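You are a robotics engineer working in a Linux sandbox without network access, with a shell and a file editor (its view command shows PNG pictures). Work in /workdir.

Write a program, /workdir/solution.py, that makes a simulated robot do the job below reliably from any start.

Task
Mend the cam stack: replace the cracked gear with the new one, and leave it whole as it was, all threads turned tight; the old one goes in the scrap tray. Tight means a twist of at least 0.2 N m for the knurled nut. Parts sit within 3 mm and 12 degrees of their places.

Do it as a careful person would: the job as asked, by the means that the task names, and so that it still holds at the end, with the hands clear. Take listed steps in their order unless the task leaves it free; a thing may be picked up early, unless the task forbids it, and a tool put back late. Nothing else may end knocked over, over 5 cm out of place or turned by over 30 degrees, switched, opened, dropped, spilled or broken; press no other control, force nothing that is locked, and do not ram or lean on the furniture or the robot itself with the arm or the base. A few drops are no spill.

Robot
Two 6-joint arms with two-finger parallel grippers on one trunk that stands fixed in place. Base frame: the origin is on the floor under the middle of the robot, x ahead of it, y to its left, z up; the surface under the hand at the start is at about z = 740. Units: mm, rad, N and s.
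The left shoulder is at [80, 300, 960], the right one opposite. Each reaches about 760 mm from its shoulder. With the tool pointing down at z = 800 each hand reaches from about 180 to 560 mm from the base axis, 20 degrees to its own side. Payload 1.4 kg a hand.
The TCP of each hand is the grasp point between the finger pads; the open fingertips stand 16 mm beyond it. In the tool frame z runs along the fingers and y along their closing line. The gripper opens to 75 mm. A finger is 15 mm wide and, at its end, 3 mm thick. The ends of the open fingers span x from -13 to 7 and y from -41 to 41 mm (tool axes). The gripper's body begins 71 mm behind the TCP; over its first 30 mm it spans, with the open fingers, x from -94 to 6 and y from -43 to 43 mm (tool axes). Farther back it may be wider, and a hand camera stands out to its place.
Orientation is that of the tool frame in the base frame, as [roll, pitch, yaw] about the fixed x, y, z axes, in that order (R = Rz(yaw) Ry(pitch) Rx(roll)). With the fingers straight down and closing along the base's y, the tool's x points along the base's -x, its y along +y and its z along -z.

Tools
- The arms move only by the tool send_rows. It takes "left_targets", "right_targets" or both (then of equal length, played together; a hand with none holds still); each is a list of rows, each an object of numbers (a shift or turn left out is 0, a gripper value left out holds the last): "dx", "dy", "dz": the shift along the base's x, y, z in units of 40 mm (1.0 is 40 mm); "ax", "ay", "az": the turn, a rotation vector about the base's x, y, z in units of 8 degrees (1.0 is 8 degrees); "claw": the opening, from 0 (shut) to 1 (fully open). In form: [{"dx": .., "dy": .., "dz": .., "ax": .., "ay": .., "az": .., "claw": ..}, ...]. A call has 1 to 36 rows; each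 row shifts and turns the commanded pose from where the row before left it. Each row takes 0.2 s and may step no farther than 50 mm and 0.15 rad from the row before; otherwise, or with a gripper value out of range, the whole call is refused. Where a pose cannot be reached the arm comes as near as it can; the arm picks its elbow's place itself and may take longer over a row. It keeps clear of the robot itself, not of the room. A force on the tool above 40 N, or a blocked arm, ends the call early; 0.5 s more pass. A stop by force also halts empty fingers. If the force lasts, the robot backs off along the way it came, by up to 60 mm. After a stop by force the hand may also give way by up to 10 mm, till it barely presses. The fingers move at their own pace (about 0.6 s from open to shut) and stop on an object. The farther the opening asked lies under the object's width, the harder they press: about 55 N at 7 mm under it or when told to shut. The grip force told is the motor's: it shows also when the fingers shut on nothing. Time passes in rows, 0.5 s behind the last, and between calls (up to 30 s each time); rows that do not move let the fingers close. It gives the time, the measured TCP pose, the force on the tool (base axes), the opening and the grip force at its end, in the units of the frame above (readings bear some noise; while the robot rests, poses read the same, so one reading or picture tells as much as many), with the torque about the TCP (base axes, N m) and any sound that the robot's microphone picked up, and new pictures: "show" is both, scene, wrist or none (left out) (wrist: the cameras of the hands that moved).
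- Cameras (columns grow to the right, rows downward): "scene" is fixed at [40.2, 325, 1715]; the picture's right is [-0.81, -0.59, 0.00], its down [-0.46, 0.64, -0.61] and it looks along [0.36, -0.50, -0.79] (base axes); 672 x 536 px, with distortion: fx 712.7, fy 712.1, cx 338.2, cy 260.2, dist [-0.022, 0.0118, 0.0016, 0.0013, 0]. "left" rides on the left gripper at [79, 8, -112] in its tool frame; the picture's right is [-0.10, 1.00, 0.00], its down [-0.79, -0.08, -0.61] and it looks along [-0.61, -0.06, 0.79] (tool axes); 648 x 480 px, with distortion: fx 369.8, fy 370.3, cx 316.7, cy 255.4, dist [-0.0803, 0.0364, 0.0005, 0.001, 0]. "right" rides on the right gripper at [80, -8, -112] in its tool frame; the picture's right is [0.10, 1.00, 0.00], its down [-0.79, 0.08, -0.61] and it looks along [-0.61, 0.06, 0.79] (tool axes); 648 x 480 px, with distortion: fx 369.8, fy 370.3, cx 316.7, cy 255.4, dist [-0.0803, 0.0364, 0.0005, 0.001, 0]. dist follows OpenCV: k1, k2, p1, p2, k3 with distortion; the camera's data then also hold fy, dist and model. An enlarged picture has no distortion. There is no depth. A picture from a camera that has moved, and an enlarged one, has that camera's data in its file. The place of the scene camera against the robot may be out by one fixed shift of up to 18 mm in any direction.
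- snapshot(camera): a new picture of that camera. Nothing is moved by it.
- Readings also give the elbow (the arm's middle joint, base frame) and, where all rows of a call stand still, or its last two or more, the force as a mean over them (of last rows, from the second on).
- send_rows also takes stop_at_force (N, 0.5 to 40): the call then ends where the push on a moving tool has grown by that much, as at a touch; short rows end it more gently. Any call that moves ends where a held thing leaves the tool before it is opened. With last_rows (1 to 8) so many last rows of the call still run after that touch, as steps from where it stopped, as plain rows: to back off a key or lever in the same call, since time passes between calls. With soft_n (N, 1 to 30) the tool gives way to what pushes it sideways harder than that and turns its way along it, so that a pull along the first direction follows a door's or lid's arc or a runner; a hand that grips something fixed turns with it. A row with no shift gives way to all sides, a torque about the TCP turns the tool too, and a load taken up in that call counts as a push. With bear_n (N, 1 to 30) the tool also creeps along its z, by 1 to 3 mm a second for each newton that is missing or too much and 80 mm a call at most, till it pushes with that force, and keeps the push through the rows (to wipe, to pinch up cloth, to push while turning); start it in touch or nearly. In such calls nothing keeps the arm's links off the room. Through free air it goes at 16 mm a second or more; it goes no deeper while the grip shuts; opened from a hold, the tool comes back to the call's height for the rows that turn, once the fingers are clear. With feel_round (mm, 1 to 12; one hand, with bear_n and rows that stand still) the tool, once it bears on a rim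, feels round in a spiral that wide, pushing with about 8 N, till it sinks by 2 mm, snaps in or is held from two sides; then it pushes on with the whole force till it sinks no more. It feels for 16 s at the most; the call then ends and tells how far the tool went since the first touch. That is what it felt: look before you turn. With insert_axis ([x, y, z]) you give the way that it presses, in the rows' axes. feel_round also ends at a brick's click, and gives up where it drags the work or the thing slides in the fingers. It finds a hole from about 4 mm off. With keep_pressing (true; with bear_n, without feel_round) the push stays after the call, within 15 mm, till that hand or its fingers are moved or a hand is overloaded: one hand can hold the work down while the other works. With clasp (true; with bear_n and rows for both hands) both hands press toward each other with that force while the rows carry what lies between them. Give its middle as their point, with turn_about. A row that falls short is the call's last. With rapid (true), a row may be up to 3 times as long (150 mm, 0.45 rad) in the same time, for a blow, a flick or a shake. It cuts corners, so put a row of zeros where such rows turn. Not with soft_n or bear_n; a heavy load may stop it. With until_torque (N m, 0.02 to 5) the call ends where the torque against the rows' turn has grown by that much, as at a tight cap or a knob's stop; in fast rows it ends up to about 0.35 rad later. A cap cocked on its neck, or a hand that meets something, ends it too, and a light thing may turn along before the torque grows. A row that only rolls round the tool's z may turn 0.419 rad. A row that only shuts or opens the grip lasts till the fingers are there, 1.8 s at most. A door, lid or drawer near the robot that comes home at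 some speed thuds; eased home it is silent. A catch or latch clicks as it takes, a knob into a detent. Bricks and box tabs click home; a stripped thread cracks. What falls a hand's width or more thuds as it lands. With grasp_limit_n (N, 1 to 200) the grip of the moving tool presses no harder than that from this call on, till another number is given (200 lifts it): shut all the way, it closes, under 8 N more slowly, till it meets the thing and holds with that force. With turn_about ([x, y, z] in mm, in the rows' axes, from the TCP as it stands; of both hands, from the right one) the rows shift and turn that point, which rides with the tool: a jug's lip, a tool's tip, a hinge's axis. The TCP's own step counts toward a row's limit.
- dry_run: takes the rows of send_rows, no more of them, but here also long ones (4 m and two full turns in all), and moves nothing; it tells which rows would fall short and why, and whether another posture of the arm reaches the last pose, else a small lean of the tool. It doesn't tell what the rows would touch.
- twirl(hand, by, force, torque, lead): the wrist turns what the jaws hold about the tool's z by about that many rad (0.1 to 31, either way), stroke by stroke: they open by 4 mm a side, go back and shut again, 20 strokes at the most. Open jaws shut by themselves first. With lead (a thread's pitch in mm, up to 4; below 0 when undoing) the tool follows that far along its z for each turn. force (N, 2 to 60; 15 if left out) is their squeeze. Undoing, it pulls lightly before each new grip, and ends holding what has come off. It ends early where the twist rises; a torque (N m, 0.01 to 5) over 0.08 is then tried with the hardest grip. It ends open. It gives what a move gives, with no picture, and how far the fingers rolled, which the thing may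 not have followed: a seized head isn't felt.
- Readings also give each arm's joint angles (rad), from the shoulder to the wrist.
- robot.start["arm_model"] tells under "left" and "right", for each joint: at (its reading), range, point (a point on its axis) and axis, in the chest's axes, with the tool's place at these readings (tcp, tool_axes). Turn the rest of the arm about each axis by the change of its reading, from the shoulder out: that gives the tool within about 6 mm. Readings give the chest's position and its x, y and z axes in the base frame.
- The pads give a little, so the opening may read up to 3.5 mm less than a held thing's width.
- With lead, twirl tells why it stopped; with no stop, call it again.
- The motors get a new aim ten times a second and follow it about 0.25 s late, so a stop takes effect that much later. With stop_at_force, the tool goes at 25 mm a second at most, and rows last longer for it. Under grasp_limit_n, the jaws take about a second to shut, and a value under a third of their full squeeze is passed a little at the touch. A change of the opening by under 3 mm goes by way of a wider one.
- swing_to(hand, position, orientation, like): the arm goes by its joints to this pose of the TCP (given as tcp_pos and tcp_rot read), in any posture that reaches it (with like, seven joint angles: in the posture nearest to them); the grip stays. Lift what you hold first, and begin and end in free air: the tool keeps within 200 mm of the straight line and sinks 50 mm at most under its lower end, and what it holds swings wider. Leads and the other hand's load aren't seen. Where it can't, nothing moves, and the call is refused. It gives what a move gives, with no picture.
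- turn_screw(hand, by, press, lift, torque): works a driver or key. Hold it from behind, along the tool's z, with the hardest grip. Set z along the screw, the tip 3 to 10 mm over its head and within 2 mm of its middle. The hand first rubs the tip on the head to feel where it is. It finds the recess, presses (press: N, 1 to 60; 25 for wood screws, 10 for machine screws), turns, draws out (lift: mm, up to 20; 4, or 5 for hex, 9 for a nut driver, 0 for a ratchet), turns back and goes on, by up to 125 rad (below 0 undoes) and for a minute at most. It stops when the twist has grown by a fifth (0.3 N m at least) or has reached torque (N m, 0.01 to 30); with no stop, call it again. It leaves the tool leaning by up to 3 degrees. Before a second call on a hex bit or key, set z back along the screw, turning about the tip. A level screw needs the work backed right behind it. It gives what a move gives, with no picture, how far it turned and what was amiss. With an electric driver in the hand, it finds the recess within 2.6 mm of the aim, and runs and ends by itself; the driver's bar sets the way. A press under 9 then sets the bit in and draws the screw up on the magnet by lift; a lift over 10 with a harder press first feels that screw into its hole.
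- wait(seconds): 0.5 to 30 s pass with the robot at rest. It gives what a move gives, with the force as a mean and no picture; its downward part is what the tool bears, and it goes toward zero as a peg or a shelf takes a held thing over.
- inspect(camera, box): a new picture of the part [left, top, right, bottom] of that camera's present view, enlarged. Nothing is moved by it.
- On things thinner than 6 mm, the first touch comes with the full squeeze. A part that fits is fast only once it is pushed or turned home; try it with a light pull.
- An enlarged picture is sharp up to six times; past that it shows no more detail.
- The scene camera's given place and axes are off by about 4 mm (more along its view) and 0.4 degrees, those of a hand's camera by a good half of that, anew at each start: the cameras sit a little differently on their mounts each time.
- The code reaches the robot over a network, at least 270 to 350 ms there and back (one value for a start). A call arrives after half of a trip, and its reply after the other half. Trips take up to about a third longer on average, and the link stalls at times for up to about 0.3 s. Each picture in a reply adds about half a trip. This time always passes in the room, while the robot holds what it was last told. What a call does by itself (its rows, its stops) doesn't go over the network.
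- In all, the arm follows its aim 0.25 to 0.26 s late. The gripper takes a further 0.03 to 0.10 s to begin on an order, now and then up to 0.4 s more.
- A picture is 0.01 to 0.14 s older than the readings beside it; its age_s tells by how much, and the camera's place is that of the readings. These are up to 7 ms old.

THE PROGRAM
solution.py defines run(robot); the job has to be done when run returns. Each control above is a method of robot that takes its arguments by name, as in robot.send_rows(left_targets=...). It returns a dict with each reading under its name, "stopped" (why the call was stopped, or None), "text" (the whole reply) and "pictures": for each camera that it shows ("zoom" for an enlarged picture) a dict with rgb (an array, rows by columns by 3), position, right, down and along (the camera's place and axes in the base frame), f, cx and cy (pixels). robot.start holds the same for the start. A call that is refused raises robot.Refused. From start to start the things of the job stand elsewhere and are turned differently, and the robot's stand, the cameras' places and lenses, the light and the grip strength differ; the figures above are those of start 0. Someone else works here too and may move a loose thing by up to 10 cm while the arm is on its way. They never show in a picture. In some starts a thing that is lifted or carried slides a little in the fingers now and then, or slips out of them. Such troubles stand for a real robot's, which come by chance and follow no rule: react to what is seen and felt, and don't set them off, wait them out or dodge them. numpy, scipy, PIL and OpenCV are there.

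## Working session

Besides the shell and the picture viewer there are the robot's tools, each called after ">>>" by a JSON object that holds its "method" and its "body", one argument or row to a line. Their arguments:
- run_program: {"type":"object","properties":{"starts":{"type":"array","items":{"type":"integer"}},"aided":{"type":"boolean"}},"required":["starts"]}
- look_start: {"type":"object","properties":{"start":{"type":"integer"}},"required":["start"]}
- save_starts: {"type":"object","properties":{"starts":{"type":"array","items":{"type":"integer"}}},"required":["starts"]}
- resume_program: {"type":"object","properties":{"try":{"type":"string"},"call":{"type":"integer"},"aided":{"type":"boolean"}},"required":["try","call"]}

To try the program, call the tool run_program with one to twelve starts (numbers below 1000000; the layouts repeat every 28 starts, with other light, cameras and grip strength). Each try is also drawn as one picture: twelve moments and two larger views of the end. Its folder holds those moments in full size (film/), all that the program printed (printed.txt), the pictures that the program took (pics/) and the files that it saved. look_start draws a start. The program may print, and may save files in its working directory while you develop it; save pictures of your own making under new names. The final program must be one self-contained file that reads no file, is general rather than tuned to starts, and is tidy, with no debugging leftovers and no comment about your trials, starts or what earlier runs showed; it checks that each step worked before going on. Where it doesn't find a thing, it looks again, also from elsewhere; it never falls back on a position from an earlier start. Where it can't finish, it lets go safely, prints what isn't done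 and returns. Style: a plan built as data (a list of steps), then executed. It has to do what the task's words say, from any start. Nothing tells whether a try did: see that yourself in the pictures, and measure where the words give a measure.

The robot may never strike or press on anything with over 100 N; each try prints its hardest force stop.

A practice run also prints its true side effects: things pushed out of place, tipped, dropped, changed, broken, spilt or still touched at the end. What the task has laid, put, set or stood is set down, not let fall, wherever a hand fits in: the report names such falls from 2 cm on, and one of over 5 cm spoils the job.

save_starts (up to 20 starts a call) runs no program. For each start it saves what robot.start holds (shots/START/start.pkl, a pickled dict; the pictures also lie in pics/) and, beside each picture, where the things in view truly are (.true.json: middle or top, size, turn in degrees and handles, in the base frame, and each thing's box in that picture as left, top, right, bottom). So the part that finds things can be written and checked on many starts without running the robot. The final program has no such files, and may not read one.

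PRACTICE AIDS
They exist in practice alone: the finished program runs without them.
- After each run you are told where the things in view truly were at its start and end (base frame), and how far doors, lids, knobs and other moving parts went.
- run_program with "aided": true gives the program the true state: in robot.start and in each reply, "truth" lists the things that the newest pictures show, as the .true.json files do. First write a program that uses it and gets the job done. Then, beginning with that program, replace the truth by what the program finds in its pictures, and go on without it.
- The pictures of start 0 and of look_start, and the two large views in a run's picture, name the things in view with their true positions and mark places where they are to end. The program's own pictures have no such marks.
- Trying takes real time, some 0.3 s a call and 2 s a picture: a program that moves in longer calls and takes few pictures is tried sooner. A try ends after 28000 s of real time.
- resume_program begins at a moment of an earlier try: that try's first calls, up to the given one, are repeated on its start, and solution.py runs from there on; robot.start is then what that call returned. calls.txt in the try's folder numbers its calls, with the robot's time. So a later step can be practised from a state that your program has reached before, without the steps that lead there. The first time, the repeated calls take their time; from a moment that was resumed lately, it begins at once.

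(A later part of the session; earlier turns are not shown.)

```bash
cd /workdir && head -c 29000 src/e_job.py
```

```text
# ---------------------------------------------------------------- the job

WORLD = np.eye(4)
HEADING = -35
HEADINGS = range(-100, 150, 5)
HOVER = TABLE + 50
SQUEEZE = 35
TIGHT = 0.35
RESTING = (30, 30, 0.3, 0.005, 0.005, 1)
THREADED = (0.4, 0.4, 0.3, 0.005, 0.005, 1)
CLIMBING = (0.25, 0.25, 3, 0.01, 0.01, 1)
HELD = (0.4, 0.4, 1, 0.015, 0.015, 1)
SPOTS = sorted(((x, y) for x in range(-204, 69, 68) for y in range(-178, 170, 68)),
               key=lambda p: np.hypot(p[0] + 70, p[1] + 130))
LOOKOUTS = [(x, y, heading) for x in (-230, -110, 10) for y, heading in ((-190, -15), (90, 15))]


@dataclass(eq=False)
class Part:
    """A thing of the job: what it may be, the height of its top on the stack, and where it was last seen."""
    shapes: list
    seat: float = None
    X: np.ndarray = None
    lost: bool = False

    @property
    def shape(self):
        return self.shapes[0]

    @property
    def on_shaft(self):
        return not self.lost and np.hypot(*self.X[:2, 3]) < 8

    @property
    def depth(self):
        """How far down its wall the fingertips go."""
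        return 9 if self.shape is NUT else min(0.56 * self.shape.height, 6.5)

    @property
    def opening(self):
        return 2 * self.shape.radius + 15


def shaft(above):
    """The bodies of what sticks out of a part whose top is at this height."""
    pieces = ((SHOULDER, tube(6.4, above, SHOULDER)), (KEY_TOP, box((-9.3, -5), (-2.3, 2.3), (above + 1, KEY_TOP))),
              (STUD_TOP - 1, tube(4.3, max(above, SHOULDER), STUD_TOP)))
    return [body for top, body in pieces if above < top]


def spare_stud(T):
    """T, or so much higher that the gripper's underside stays off the stud."""
    return raised(T, max(0, UNDERSIDE + 2 - apply(inv(T), (0, 0, STUD_TOP))[2]))


def about(A, B, mm, degrees):
    d = offset(A, B)
    return norm(d[:3]) < mm and norm(d[3:]) < rad(degrees)


class Job:
    def __init__(self, robot):
        self.arm = Arm(robot)
        stacked = lambda shapes, seat: Part(list(shapes), seat, flat(0, 0, seat))
        self.old, self.plate, self.nut = stacked([OLD_GEAR], 790), stacked([PLATE], 858), stacked([NUT], 872.5)
        self.cams = [stacked(CAMS, seat) for seat in range(800, 851, 10)]
        self.new, self.tray = Part([NEW_GEAR], 790, WORLD, True), Part([TRAY], None, WORLD, True)
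        self.parts = [self.old, self.new, *self.cams, self.plate, self.nut, self.tray]
        self.held = self.grip = None
        self.lean = 10

    # ------------------------------------------------------------ seeing

    def top(self):
        return max((p for p in self.parts if p.on_shaft and p is not self.held), key=lambda p: p.X[2, 3], default=None)

    def measure(self, view, shape, X, spread, reach=8, turned=15):
        """Where a thing is that should be at X to within spread, or None. What stands still also teaches the arm."""
        view = view.without(WORLD, shaft(X[2, 3] if np.hypot(*X[:2, 3]) < 8 else BOSS))
        guess, score = spot_part(view, shape, X, reach, turned)
        if score < 0.3 or shape is TRAY:
            return guess if score > 0.3 else None
        fit = fit_part(view, shape, guess)
        if fit.share < 0.5 or fit.count < 60:
            return None
        X = X @ flat(0, 0, 0, yaw_of(inv(X) @ fit.X))
        if spread is not HELD:
            self.arm.learn(view, fit, X, spread)
        return blend(X, spread, fit, spread in (HELD, RESTING))

    def less_stack(self, view):
        top = self.top()
        return view.without(WORLD, [tube(26, BASE_TOP + 10, top.X[2, 3] if top else BOSS), *shaft(BOSS)])

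    def sight_base(self, view, reach=0):
        X = flat(0, 0, BASE_TOP)
        guess, score = spot_base(view, X, reach) if reach else (X, 1)
        fit = fit_base(view if reach else self.less_stack(view), guess)
        if score > 0.2 and fit.count > 25 and fit.share > 0.45:
            self.arm.learn(view, fit, X, np.r_[[0.2] * 3, [0.001] * 3], trusted=True)
            return True

    def sight(self):
        """Look, and correct the grip and the arm by what shows. Returns the view less the hand and its load."""
        view = self.arm.view()
        if self.held:
            shape, X = self.held.shape, self.arm.tool() @ self.grip
            seen = self.measure(view, shape, X, HELD)
            if seen is None:
                seen = self.measure(view, shape, X, HELD, 16, 180)
            if seen is not None:
                X, self.grip = seen, inv(self.arm.tool()) @ seen
            view = view.without(X, [shape.body])
        self.sight_base(view)
        return view

    def identify(self, view, part):
        """Tell which of the cams this is, so that it goes back where it was."""
        scores = [spot_part(view.without(WORLD, shaft(part.seat)), shape, part.X, 8, 15)[1] for shape in part.shapes]
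        if max(scores) > 0.4:
            part.shapes = [part.shapes[np.argmax(scores)]]
            for other in self.cams:
                other.shapes = [shape for shape in other.shapes if other is part or shape is not part.shape]

    def seen(self, view, part, guesses, reach=8, turned=15):
        """Whether the part shows at one of these (pose, spread) guesses; if so, note where."""
        for X, spread in guesses:
            X = self.measure(view, part.shape, X, spread, reach, turned)
            if X is not None:
                part.X, part.lost = X, False
                return True
        return False

    def seen_again(self, view, part):
        """Whether the part is still about where it was."""
        if len(part.shapes) > 1:
            self.identify(view, part)
        if not part.on_shaft:
            return self.seen(self.less_stack(view), part, [(part.X, RESTING)], 14, 20)
        X = flat(0, 0, part.X[2, 3], yaw_of(part.X))
        fixed = part.shape is not NUT and abs(X[2, 3] - part.seat) < 2
        return len(part.shapes) == 1 and self.seen(view, part, [(flat(0, 0, part.seat), THREADED) if fixed else (X, CLIMBING)])

    def seen_on_shaft(self, part):
        """Look for a part at every height where it can come to rest on the shaft."""
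        self.travel(hand_at((0, 0, 900), HEADING, self.lean))
        seat = part.seat - part.shape.height
        feet = [foot for foot in (seat, seat + 8, KEY_TOP, SHOULDER, THREAD_TOP, STUD_TOP) if foot >= seat]
        return self.seen(self.sight(), part, [(flat(0, 0, foot + part.shape.height), CLIMBING) for foot in feet], 6, 180)

    def find(self, part):
        """Search from here, then from places ever farther from where the part was last."""
        shape, false = part.shape, [box((-300, 400), (KIT_BORDER + 40, 700), [TABLE])]
        part.lost = True
        if part.X[2, 3] > BOSS and np.hypot(*part.X[:2, 3]) < 40 and self.seen_on_shaft(part):
            return
        lookouts = sorted(LOOKOUTS, key=lambda p: np.hypot(p[0] + 40 - part.X[0, 3], p[1] - part.X[1, 3]))
        for lookout in (None, *lookouts):
            if lookout:
                self.travel(hand_at((*lookout[:2], 930), lookout[2], self.lean))
            view = self.less_stack(self.sight()).without(WORLD, false)
            middle = apply(view.T, (0, 0, 0.8 * (view.T[2, 3] - TABLE)))[:2]
            X, score = spot_part(view, shape, flat(*middle, TABLE + shape.height), 200, 180)
            T = score > 0.35 and self.choose((abs(h) + 3 * abs(lean - self.lean), self.facing(hand_axes(h, lean), shape, X))
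                                             for h in HEADINGS for lean in (self.lean, 2, 22, 33))
            if T is not None and score > 0.35:
                self.travel(T, None if self.held else OPEN)
                if self.seen(self.less_stack(self.sight()), part, [(raised(X, z), RESTING) for z in (0, 8)], 25, 180):
                    return
            false += [apply(X, shape.body)] * bool(score > 0.35)
        raise Trouble(f"the {shape.name} is nowhere to be seen")

    def facing(self, R, shape, X):
        """The hand's pose, with these axes, from which a thing at X shows just past the fingertips."""
        return pose(X[:3, 3] - R @ apply(self.arm.mount, (130 + 1.3 * shape.radius) * np.array([0, -0.42, 1])), R)

    # ------------------------------------------------------------ moving

    def room(self, points, skip=()):
        """How far these points keep from the known things, each taken as an upright block with round corners."""
        blocks = [(WORLD, (0, 0), 27, STUD_TOP), (flat(8, 0, 0), (45, 62), 0, BASE_TOP), (flat(36, 0, 0), (9, 55), 0, POST_TOP)]
        for part in self.parts:
            if not (part.lost or part.on_shaft or part is self.held or part in skip):
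                size = (TRAY.rim.max(0)[:2], 0) if part is self.tray else ((0, 0), part.shape.radius)
                blocks.append((flat(*part.X[:2, 3], 0, yaw_of(part.X)), *size, part.X[2, 3]))
        gaps = []
        for X, half, radius, top in blocks:
            P = apply(inv(X), points)
            gaps.append(np.maximum(norm(np.maximum(abs(P[:, :2]) - half, 0), axis=1) - radius, P[:, 2] - top).min())
        return min(gaps)

    def outline(self, gap):
        """Points on the hand, its camera and its load, in the tool's frame."""
        body = box(np.linspace(-97, 12, 6), np.linspace(-50, 50, 5), [UNDERSIDE])
        camera = MOUNT[:3, 3] + box((-25, 0, 28), (-25, 0, 25), (-25, 25))
        load = apply(self.grip, self.held.shape.body) if self.held else np.zeros((0, 3))
        return np.r_[np.reshape(fingers(gap), (-1, 3)), body, camera, load]

    def choose(self, options, gap=OPEN, skip=()):
        """The cheapest of these (cost, pose) that the hand can take, if possible with room to spare; or None."""
        poses, outline = [T for _, T in sorted(options, key=lambda option: option[0])], self.outline(gap)
        for least in (7, 1):
            for T in poses:
                if self.room(apply(T, outline), skip) > least and self.arm.reaches(T) and self.arm.reaches(raised(T, 35)):
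                    return T

    def check(self, stopped):
        if self.held and self.arm.gap < 2 * self.held.shape.radius - 11:
            part, self.held = self.held, None
            part.X, part.lost = self.arm.tool() @ self.grip, True
            raise Trouble(f"the {part.shape.name} slipped from the fingers")
        if stopped:
            raise Trouble(stopped)

    def travel(self, goal, gap=None):
        """Up, across at the least height that clears all things, and down."""
        arm = self.arm
        start, outline = arm.tool(), self.outline(gap or arm.gap)
        for height in np.arange(HOVER, 960, 12):
            up, over = (raised(T, max(0, height - tip_height(T))) for T in (start, goal))
            ends = [arm.links.within(arm.joints(T)) for T in (up, over)]
            count = int(max(norm(offset(up, over)[:3]) / 40, norm(offset(up, over)[3:]) / 0.13)) + 1
            if all(self.room(apply(arm.true(q, arm.x), outline)) > 7 for q in np.linspace(*ends, 4 * count + 1)):
                break
        rise = int((up[2, 3] - start[2, 3]) / 30) + 1
        way = [arm.reading(between(start, up, (k + 1) / rise)) for k in range(rise)]
        self.check(arm.send(way + [arm.links.forward(q) for q in np.linspace(*ends, count + 1)[1:]], gap))
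        self.check(arm.glide(goal, 25))

    def settle(self, goal, within=1.0, tries=3, step=8):
        """Go to the goal by the readings. Returns how far the hand stays off it."""
        for _ in range(tries):
            if norm(self.arm.miss(goal) * (1, 1, 0.8)) < within:
                break
            self.check(self.arm.glide(goal, step))
        return self.arm.miss(goal)

    def release(self):
        part, self.held = self.held, None
        part.X = self.arm.tool() @ self.grip
        self.check(self.arm.send([], part.opening))

    # ------------------------------------------------------------ taking and placing

    def grasp_for(self, part):
        """The hand's pose on a part, so that it will have the usual heading when the keyway faces the key."""
        yaw = yaw_of(part.X)
        X = flat(*part.X[:3, 3], yaw) if part.on_shaft else part.X

        def grasp(heading, lean):
            return X @ hand_at((0, 0, -part.depth), heading - yaw, lean)

        if part.on_shaft:
            steep = part is self.old or grasp(HEADING, self.lean)[2, 3] < spare_stud(grasp(HEADING, self.lean))[2, 3] - 2.5
            return spare_stud(grasp(0, 33) if steep else grasp(HEADING, self.lean))
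        wanted = HEADING + (yaw if part is not self.nut else 0)
        options = ((abs(wrap(h - wanted)) + 4 * abs(more), grasp(h, self.lean + more))
                   for h in HEADINGS for more in (0, 4, -4, 9, -9))
        T = self.choose(options, part.opening, (part, self.tray) if self.in_tray(part) else (part,))
        if T is None:
            raise Trouble(f"the hand cannot get at the {part.shape.name}")
        return T

    def take(self, part):
        arm = self.arm
        if self.held is part:
            return
        looked = False
        for _ in range(5):
            if part.lost:
                self.find(part)
            T = self.grasp_for(part)
            hover = raised(T, part.depth + 14 if part.on_shaft else HOVER - TABLE - 10)
            if looked and about(hover, arm.tool(), 9, 12):
                break
            self.travel(hover, part.opening)
            looked = self.seen_again(self.sight(), part)
            part.lost = not looked
        else:
            raise Trouble(f"the {part.shape.name} is not where it seemed to be")
        self.settle(T, 1.3, 5)
        self.check(arm.send([], 0, grasp_limit_n=SQUEEZE))
        if abs(arm.gap - 2 * part.shape.radius + 2) > 7 or not self.seen_again(self.sight(), part):
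            part.lost = True
            raise Trouble(f"the fingers missed the {part.shape.name}")
        depth = -apply(inv(part.X) @ arm.tool(), TIP)[2]
        if not 2.5 < depth < part.shape.height - 1:
            raise Trouble(f"the fingers came to the wrong height on the {part.shape.name}")
        self.held, self.grip = part, inv(arm.tool()) @ part.X
        if part.on_shaft:
            self.draw_off()

    def draw_off(self):
        """Lift the held part off the shaft."""
        part, T = self.held, self.arm.tool()
        X = T @ self.grip
        goal = flat(-X[0, 3], -X[1, 3], STUD_TOP + 9 + part.shape.height - X[2, 3]) @ T
        self.check(self.arm.glide(goal, 9))
        if self.arm.miss(goal)[2] > 4 and self.settle(goal)[2] > 4:
            self.release()
            part.lost = True
            raise Trouble(f"the {part.shape.name} sticks on the shaft")

    def held_at(self, x, y, top, heading):
        """The hand's pose, with that heading, that holds the part level with its top at this place."""
        return flat(x, y, top, heading - heading_of(inv(self.grip))) @ inv(self.grip)

    def preview(self, T, shape, X):
        """Go where the camera sees past the load to X, with the hand turned as in T, and look."""
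        T = self.facing(T[:3, :3], shape, X)
        while self.room(apply(T, self.outline(self.arm.gap))) < 7:
            T = raised(T, 10)
        self.travel(T)
        return self.less_stack(self.sight())

    def set_down(self, x, y, floor, heading):
        part = self.held
        T = self.held_at(x, y, floor + part.shape.height, heading)
        self.travel(raised(T, 25))
        miss = self.settle(raised(T, -1), 1.5, 2)
        if miss[2] < -6:
            raise Trouble(f"the {part.shape.name} meets something")
        self.release()
        part.X = flat(*part.X[:2, 3], floor + part.shape.height, yaw_of(part.X))
        self.check(self.arm.glide(raised(T, 40), 20))
        part.lost = not self.seen_again(self.sight(), part)

    def park(self):
        """Set the held part down on a free spot of the mat, turned for an easy grip later."""
        part = self.held
        wanted = heading_of(inv(self.grip)) if part is not self.nut else HEADING
        for x, y in SPOTS:
            later = hand_at((x, y, TABLE + 5), HEADING, self.lean)
            if self.room([(x, y, TABLE)]) < 41 or self.room(apply(later, self.outline(OPEN))) < 7 or not self.arm.reaches(later):
                continue
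            top = TABLE + part.shape.height
            T = self.choose((abs(wrap(h - wanted)), self.held_at(x, y, top, h)) for h in HEADINGS)
            if T is not None and is_free(self.preview(T, NEW_GEAR, flat(x, y, TABLE)), flat(x, y, TABLE), 35):
                return self.set_down(x, y, TABLE, heading_of(T))
        raise Trouble("there is no free spot on the mat")

    def in_tray(self, part):
        inside = TRAY.rim.max(0)[:2] - 20
        return not (part.lost or self.tray.lost) and (abs(apply(inv(self.tray.X), part.X[:3, 3])[:2]) < inside).all()

    def threading_pose(self, foot, yaw=0):
        """The hand's pose that holds the part on the shaft's axis with its foot at this height."""
        heading = heading_of(inv(self.grip)) if self.held is not self.nut else HEADING
        return self.held_at(0, 0, foot + self.held.shape.height, heading + yaw)

    def grip_suits(self):
        T = self.threading_pose(STUD_TOP + 7)
        return abs(heading_of(T) - HEADING) < 27 and self.arm.reaches(T) and -T[2, 2] > np.cos(rad(25))

    def align(self, foot, yaw=0):
        """Bring the held part over the shaft's axis, by sight."""
        for _ in range(4):
            self.sight_top(self.sight())
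            goal = self.threading_pose(foot, yaw)
            if norm(self.arm.miss(goal) * (1, 1, 0.3)) < 0.7 and about(goal, self.arm.tool(), 5, 2):
                break
            self.check(self.arm.glide(goal, 5))
            self.settle(goal, 0.6)

    def sight_top(self, view):
        top = self.top()
        if top and len(top.shapes) == 1:
            self.seen_again(view, top)

    def lower_past(self, edge, foot):
        """Lower the held part's foot past an edge of the shaft. Returns the yaw at which it went."""
        part = self.held
        for yaw in (0, 0, 7, -7, 0, 14, -14) if edge == KEY_TOP else (0,) * 6:
            if self.settle(self.threading_pose(foot, yaw), 1.5, 2, 5)[2] > -3:
                return yaw
            view = self.arm.view()
            self.sight_base(view.without(self.arm.tool() @ self.grip, [part.shape.body]))
            X = self.arm.tool() @ self.grip
            if abs(X[2, 3] - part.shape.height - edge) < 2.5:
                X = self.measure(view, part.shape, raised(X, edge + part.shape.height - X[2, 3]), (3, 3, 0.3, 0.02, 0.02, 1))
                self.grip = self.grip if X is None else inv(self.arm.tool()) @ X
            self.settle(self.threading_pose(edge + 4), 1)
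            self.align(edge + 3)
        self.draw_off()
        self.park()
        raise Trouble(f"the {part.shape.name} does not go onto the shaft")

    # ------------------------------------------------------------ turning the nut

    def sweep(self):
        """The lean, and the first and last heading, of the widest stroke about the stud."""
        runs = []
        for lean in (8, 11, 5, 14):
            free = "".join("x" if all(self.arm.reaches(hand_at((0, 0, z), h, lean)) for z in (861, 879)) else " " for h in HEADINGS)
            run = max(free.split(" "), key=len)
            first = HEADINGS[free.index(run)]
            runs.append((min(len(run), 34), -abs(lean - 8), lean, first, first + 5 * len(run) - 5))
        return max(runs)[2:]

    def close_on_nut(self, heading, lean, force):
        """Turn the open hand back to this heading, look at the nut and grip it."""
        arm, nut = self.arm, self.nut

        def grasp(heading, above=0):
            return hand_at((0, 0, nut.X[2, 3] - nut.depth + above), heading, lean)

        if norm(arm.miss(grasp(heading_of(arm.tool())))) < 14:
            headings = np.linspace(heading_of(arm.tool()), heading, 11)
            self.check(arm.send([arm.reading(grasp(h, 3)) for h in headings], nut.opening, rapid=True))
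        else:
            self.travel(grasp(heading, nut.depth + 12), nut.opening)
        if not self.seen_again(self.sight(), nut):
            raise Trouble("the nut is not to be seen")
        self.settle(grasp(heading), 1.5, 2)
        self.check(arm.send([], 0, grasp_limit_n=force))
        if abs(arm.gap - 25) > 4:
            raise Trouble("the fingers missed the nut")

    def stroke(self, first, last, lean, push, **options):
        """Turn the gripped nut from one heading to the other, following its thread."""
        arm = self.arm
        height = tip_height(arm.tool()) - push
        headings = np.linspace(first, last, int(abs(last - first) / (20 if options.get("rapid") else 8)) + 2)[1:]
        return arm.send([arm.reading(hand_at((0, 0, height + PITCH * (h - first) / 360), h, lean)) for h in headings], **options)

    # ------------------------------------------------------------ the steps

    def survey(self):
        """Find the stack, and learn the arm's errors from several sides of it."""
        arm = self.arm
        for place in (None, (-60, 0), (-60, -120), (-60, 120), (-160, 0)):
            if place:
                self.travel(hand_at((*place, 960), 0, 15))
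            if self.sight_base(arm.view(), 200):
                break
        else:
            raise Trouble("the stack is nowhere to be seen")
        for x, y, z, heading, lean in ((-70, 0, 940, 0, 5), (-20, 20, 905, -45, 10), (-10, -20, 905, 70, 8), (0, 0, 900, 110, 10)):
            self.travel(hand_at((x, y, z), heading, lean))
            view = arm.view()
            if not (self.sight_base(view, 40) and self.sight_base(view)):
                raise Trouble("the stack's base is not to be seen")
            self.seen(view, self.nut, [(flat(0, 0, self.nut.seat), THREADED)])
        self.lean = next((lean for lean in (10, 13, 16) if arm.reaches(hand_at((0, 0, 892), HEADING, lean - 1))), 19)

    def unscrew(self):
        arm, nut = self.arm, self.nut
        lean, first, last = self.sweep()
        for _ in range(40):
            seated = nut.X[2, 3] < nut.seat + 1
            self.close_on_nut(first, lean, 35 if seated else 15)
            grip = inv(arm.tool()) @ nut.X
            self.stroke(first, last, lean, -1, **({"until_torque": 1.5} if seated else {"rapid": True}))
            nut.X = raised(nut.X, PITCH * (heading_of(arm.tool()) - first) / 360)
            if nut.X[2, 3] > THREAD_TOP + NUT.height - 2.5:
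                before = arm.tool()
                arm.glide(raised(before, 8), 5)
                if arm.tool()[2, 3] > before[2, 3] + 3.5 and arm.gap > 20:
                    self.held, self.grip = nut, grip
                    return self.draw_off()
                arm.glide(before, 8)
        raise Trouble("the nut does not come off")

    def set_aside(self, part):
        self.take(part)
        self.park()

    def scrap(self, part):
        tray = self.tray
        if not self.held and self.in_tray(part):
            return
        self.take(part)
        for _ in range(4):
            if tray.lost:
                self.find(tray)
            X, floor = tray.X, TABLE + 4
            T = self.choose(((abs(h), self.held_at(*X[:2, 3], floor + part.shape.height, h)) for h in HEADINGS), skip=(tray,))
            if T is None:
                raise Trouble("the tray is out of reach")
            tray.lost = not self.seen_again(self.preview(T, TRAY, X), tray)
            if not tray.lost and about(X, tray.X, 10, 20):
                self.set_down(*tray.X[:2, 3], floor, heading_of(T))
                break
        if self.held or not self.in_tray(part):
            raise Trouble(f"the {part.shape.name} is not in the tray")

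    def fit(self, part):
        """Thread a part onto the shaft and lower it to its seat; the nut, to the start of the thread."""
        seat = THREAD_TOP if part is self.nut else part.seat - part.shape.height
        for _ in range(4):
            self.take(part)
            if self.grip_suits():
                break
            self.park()
        else:
            raise Trouble(f"no grip on the {part.shape.name} suits the shaft")
        self.travel(self.threading_pose(STUD_TOP + 9))
        self.align(STUD_TOP + 4)
        yaw = 0
        for edge in (STUD_TOP, SHOULDER, KEY_TOP):
            if edge > seat:
                yaw = self.lower_past(edge, max(edge - 6, seat))
        self.settle(spare_stud(self.threading_pose(seat - 1, yaw)), 1.5, 2)
        self.release()
        self.check(self.arm.glide(raised(self.arm.tool(), 14)))
        part.X = flat(0, 0, seat + part.shape.height)
        if not self.seen(self.sight(), part, [(part.X, CLIMBING)]) or abs(part.X[2, 3] - part.shape.height - seat) > 2:
            part.lost = True
            raise Trouble(f"the {part.shape.name} is not on its seat")

    def tighten(self):
        arm, nut = self.arm, self.nut
        lean, last, first = self.sweep()
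        for _ in range(45):
            near = nut.X[2, 3] < nut.seat + 2
            self.close_on_nut(first, lean, 28 if near else 12)
            stopped = self.stroke(first, last, lean, 3, **({"until_torque": TIGHT} if near else {"rapid": True}))
            nut.X = raised(nut.X, PITCH * (heading_of(arm.tool()) - first) / 360)
            if near and stopped and "torque" in stopped:
                return
        raise Trouble("the nut does not get tight")

    def withdraw(self):
        self.travel(hand_at((-150, -60, 930), 0, self.lean), OPEN)

    def recover(self):
        """After a trouble: empty fingers open, so that nothing is dragged along."""
        if not self.held:
            self.arm.send([], 68)


def plan(job):
    """The steps in their order: (what it does, the method, its arguments)."""
    return [("find the stack", job.survey),
            ("find the new gear", job.find, job.new),
            ("find the scrap tray", job.find, job.tray),
            ("unscrew the nut", job.unscrew),
            ("set the nut aside", job.set_aside, job.nut),
            ("set the pressure plate aside", job.set_aside, job.plate),
            *((f"set cam {k + 1} aside", job.set_aside, cam) for k, cam in reversed(list(enumerate(job.cams)))),
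            ("scrap the cracked gear", job.scrap, job.old),
            ("fit the new gear", job.fit, job.new),
            *((f"fit cam {k + 1}", job.fit, cam) for k, cam in enumerate(job.cams)),
            ("fit the pressure plate", job.fit, job.plate),
            ("put the nut on", job.fit, job.nut),
            ("tighten the nut", job.tighten),
            ("clear the hand", job.withdraw)]


def attempt(job, name, step, *arguments):
    for _ in range(5):
        try:
            step(*arguments)
            return True
        except Trouble as trouble:
            print(f"{name}: {trouble}")
            job.recover()
    return False


def run(robot):
    job = Job(robot)
    steps = plan(job)
    for k, step in enumerate(steps):
        if not attempt(job, *step):
            if job.held:
                attempt(job, "let go", job.park)
            attempt(job, *steps[-1])
            print("Not done:", "; ".join(name for name, *_ in steps[k:]))
            return
    print("The cam stack is mended.")
```

```bash
cd /workdir && cat dev/harness.py && cat dev/lib.py && cat ed.py && ls dev && cat dev/extra.py 2>/dev/null; ls runs
```

```text
# ================================================================ dev harness
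import pickle, time, io, base64, sys, types, traceback, contextlib, zlib
np.set_printoptions(precision=2, suppress=True, linewidth=220)
LOG = []
DEV = dict(truth=None, c=None, pic=0, t0=time.time(), time=0)
SHAPES = {s.name: s for s in (*CAMS, OLD_GEAR, NEW_GEAR, PLATE, NUT, TRAY)}
def _e(X): return '%s %s' % (X[:3, 3].round(1), Rotation.from_matrix(X[:3, :3]).as_euler('xyz', degrees=True).round(1))
def _h(T): return 'tip %s h %.1f lean %.1f' % (apply(T, TIP).round(1), heading_of(T), np.degrees(np.arccos(-T[2, 2])))
class Rec:
    def __init__(s, robot):
        s.r = robot; s.start = robot.start; s.Refused = robot.Refused; s._log('start', {}, robot.start)
    def _log(s, name, kw, r):
        d = {k: v for k, v in r.items() if k != 'pictures' and not k.startswith('left_')}
        d['pictures'] = {c: {k: v for k, v in p.items() if k != 'rgb'} for c, p in r.get('pictures', {}).items()}
        for c, p in r.get('pictures', {}).items():
            if c == HAND or c == 'zoom': cv2.imwrite('i%04d.png' % len(LOG), p['rgb'][:, :, ::-1]); DEV['pic'] = len(LOG)
        if r.get('truth'): DEV['truth'] = r['truth']
        DEV['time'] = r.get('time', DEV['time'])
        if DEV['c'] is None and r.get('truth'):
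            DEV['c'] = np.array([t for t in r['truth'] if t['name'] == 'cracked gear'][0]['centre']) * [1, 1, 0]
        LOG.append(dict(name=name, kw=kw, r=d, wall=time.time()))
        if 'out of reach' in r.get('text', ''): print('!!!!! OUT OF REACH', r['text'][:300])
    def __getattr__(s, name):
        def f(**kw):
            r = getattr(s.r, name)(**kw); s._log(name, kw, r); return r
        return f
def _wrap(owner, name, after):
    f = getattr(owner, name) if isinstance(owner, type) else owner[name]
    def g(*a, **k):
        r = f(*a, **k); after(r, *a, **k); return r
    setattr(owner, name, g) if isinstance(owner, type) else owner.__setitem__(name, g)
def _send(r, arm, way, gap=None, **o):
    x = LOG[-1]['r']
    print('  %d t%.0f send n%d %s %s -> %s lead %s gap %.1f F %s Mz %.2f %s' % (len(LOG) - 1, DEV['time'], len(LOG[-1]['kw'].get(HAND + '_targets', [])), '' if gap is None else 'claw %.0f' % gap, o or '', _h(arm.tool()),
          (arm.aim[:3, 3] - arm.read[:3, 3]).round(1), arm.gap, np.round(x[HAND + '_ft_force']), arm.twist, r or ''))
_wrap(Arm, 'send', _send)
def _view(r, arm, picture=None):
    LOG[-1]['cam'] = r.T; LOG[-1]['tool'] = arm.tool(); LOG[-1]['gap'] = arm.gap; LOG[-1]['balance'] = arm.balance; print('  %d look' % (len(LOG) - 1))
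_wrap(Arm, 'view', _view)
_learn = Arm.learn
def learn(arm, view, fit, X, spread, trusted=False):
    a = arm.tool(); y = offset(X, fit.X); _learn(arm, view, fit, X, spread, trusted); b = arm.tool()
    print('       learn%s y %s %s n %d share %.2f tip moved %s %s' % (' base' if trusted else '', y[:3].round(1), np.degrees(y[3:5]).round(1), fit.count, fit.share, (apply(b, TIP) - apply(a, TIP)).round(1), 'REJECTED' if np.allclose(a, b, atol=1e-9) else ''))
Arm.learn = learn
def _spot(r, view, shape, X, reach, turned): DEV['spot'] = r[1]; reach >= 40 and print('     wide', shape.name, _e(r[0]), '%.2f' % r[1])
_wrap(globals(), 'spot_part', _spot)
def _fit(r, *a): DEV['fit'] = r
_wrap(globals(), 'fit_part', _fit)
def _base(r, *a): (r.count > 10 and (r.count <= 25 or r.share <= .45)) and print('       weak base', r.count, '%.2f' % r.share)
_wrap(globals(), 'fit_base', _base)
_wrap(globals(), 'spot_base', lambda r, *a: print('     spot base', r[0][:2, 3], '%.2f' % r[1]))
_wrap(globals(), 'is_free', lambda r, v, X, R: print('     free', X[:2, 3], r))
def _truth(shape, X):
    if not DEV['truth'] or DEV['c'] is None: return ''
    name = 'pattern cam' if shape in CAMS else 'scrap' if shape is TRAY else shape.name
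    ts = [t for t in DEV['truth'] if t['name'] == name]
    if not ts: return ''
    if shape is TRAY: return 'TRUE off %s yaw %.0f' % ((X[:2, 3] - ts[0]['top'][:2] + DEV['c'][:2]).round(1), wrap(2 * (yaw_of(X) - ts[0]['yaw'])) / 2)
    m = apply(X, (0, 0, -shape.height / 2)) + DEV['c']; t = min(ts, key=lambda t: norm(m - t['centre']))
    return 'TRUE off %s yaw %.0f tilt %s' % ((m - t['centre']).round(1), wrap(yaw_of(X) - t['yaw'] - 90), t['tilt'])
def _measure(r, job, view, shape, X, spread, *a):
    f = DEV.pop('fit', None); LOG[-1].setdefault('measures', []).append((shape.name, X, spread, a, r))
    kind = {HELD: 'held', RESTING: 'rest', THREADED: 'thr', CLIMBING: 'climb'}.get(tuple(spread), 'other')
    print('     %s %s spot %.2f %s %s' % (shape.name, kind, DEV['spot'], '' if f is None else 'n %d share %.2f' % (f.count, f.share), 'NONE at ' + _e(X) if r is None else _e(r) + ' d ' + str((r[:3, 3] - X[:3, 3]).round(1)) + ' ' + _truth(shape, r)))
_wrap(Job, 'measure', _measure)
class _P(pickle.Pickler):
    def persistent_id(s, o):
        if isinstance(o, Shape): return o.name
        if isinstance(o, Rec): return 'robot'
        if isinstance(o, type) and o.__name__ in ('Job', 'Arm', 'Part', 'Links'): return o.__name__
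    def reducer_override(s, o):
        if isinstance(o, (Job, Arm, Part, Links)): return object.__new__, (type(o),), o.__dict__
        return NotImplemented
def _dump(job, k):
    b = io.BytesIO(); _P(b, 2).dump((job, k, DEV['c']))
    print(k, len(LOG) - 1, base64.b64encode(zlib.compress(b.getvalue())).decode(), file=open('state.txt', 'a'))
def _load(robot):
    class U(pickle.Unpickler):
        def persistent_load(s, n): return robot if n == 'robot' else SHAPES.get(n) or globals()[n]
    return U(io.BytesIO(zlib.decompress(base64.b64decode(STATE)))).load()
_attempt, _run, _plan, _Job = attempt, run, plan, Job
def attempt(job, name, step, *a):
    names = [s[0] for s in _plan(job)]; k = names.index(name) if name in names else -1
    print('=== %d %s  call %d t %.0f wall %.0f' % (k, name, len(LOG) - 1, DEV['time'], time.time() - DEV['t0'])); _dump(job, k); pickle.dump(LOG, open('log.pkl', 'wb'))
    if k == STOP: raise SystemExit
    return _attempt(job, name, step, *a)
def run(robot):
    global Job, plan
    with open('out.txt', 'w', buffering=1) as fh, contextlib.redirect_stdout(fh):
        try:
            robot = Rec(robot)
            if STATE:
                job, k, DEV['c'] = _load(robot)
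                for step in _plan(job)[k:]:
                    if not attempt(job, *step): print('FAILED'); break
            else: _run(robot)
        except SystemExit: pass
        except Exception: traceback.print_exc(file=fh)
        print('END t %.0f wall %.0f' % (DEV['time'], time.time() - DEV['t0'])); pickle.dump(LOG, open('log.pkl', 'wb'))
    for l in open('out.txt'):
        if not l.startswith((' ', '===')): print(l.rstrip())
import glob,os
_d=os.path.dirname(os.path.abspath(__file__))
for _f in sorted(glob.glob(_d+'/../src/*.py')): exec(compile(open(_f).read(),_f,'exec'),globals())
np.set_printoptions(precision=2,suppress=True,linewidth=200)
def draw(view,X,edges,img=None,col=(255,0,255),k=2):
    if img is None: img=cv2.resize(np.nan_to_num(view.rgb).clip(0,255).astype(np.uint8),None,fx=k,fy=k,interpolation=cv2.INTER_CUBIC)
    P,D=edges(view.eye(X))
    for u in (view.pixels(X,P)+.5)*k-.5:
        if 0<=u[0]<img.shape[1]-1 and 0<=u[1]<img.shape[0]-1: img[int(round(u[1])),int(round(u[0]))]=col
    return img
def save(name,ims,nc):
    h=max(i.shape[0] for i in ims); w=max(i.shape[1] for i in ims); M=np.zeros((h*((len(ims)+nc-1)//nc),w*nc,3),np.uint8)
    for k,i in enumerate(ims): M[h*(k//nc):h*(k//nc)+i.shape[0],w*(k%nc):w*(k%nc)+i.shape[1]]=i
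    cv2.imwrite(name,M[:,:,::-1])
import pickle
def logof(run): return pickle.load(open(_d+'/../runs/%s/log.pkl'%run,'rb'))
def viewof(run,k,L=None,bare=False):
    L=L or logof(run); e=L[k]; p=dict(e['r']['pictures'][HAND]); p['rgb']=cv2.imread(_d+'/../runs/%s/i%04d.png'%(run,k))[:,:,::-1]
    v=View(p,e['balance']); v.T=e['cam'].copy()
    if bare: return v
    pieces=[np.r_[a,b] for cuts in fingers(e['gap']) for a,b in zip(cuts,cuts[1:])]
    return v.without(e['tool'],[*pieces,box((-100,12),(-70,70),(UNDERSIDE+1,-90))])
def crop(view,X,edges,half=80,k=4,col=(255,0,255),more=()):
    im=draw(view,X,edges,None,col,k)
    for X2,e2,c2 in more: im=draw(view,X2,e2,im,c2,k)
    u=view.pixels(X,np.zeros((1,3)))[0].round().astype(int); im=np.pad(im,((half*k,)*2,(half*k,)*2,(0,0)))
    return im[u[1]*k:(u[1]+2*half)*k,u[0]*k:(u[0]+2*half)*k]
B,C,D,J,A='src/b_parts.py','src/c_vision.py','src/d_arm.py','src/e_job.py','src/a_geo.py'
def sub(f,a,b,n=1):
    s=open(f).read(); assert s.count(a)>=1,(f,a); assert n==0 or s.count(a)==1,('many',a); open(f,'w').write(s.replace(a,b))
def block(f,a,b,new):
    s=open(f).read(); i=s.index(a); j=s.index(b,i); open(f,'w').write(s[:i]+new+s[j:])
arm0.py
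cal.py
harness.py
kin.py
lib.py
p1.py
p2.py
p3.py
p4.py
p5.py
p6.py
probe_base.py
state.py
vis.py
003_start2
004_start10
004_start2
004_start5
005_start10
005_start5
006_start5
007_start10
007_start5
008_start5
009_start5
010_start0
010_start10
010_start5
011_start0
011_start5
012_start0
012_start10
012_start3
012_start5
013_start0
```

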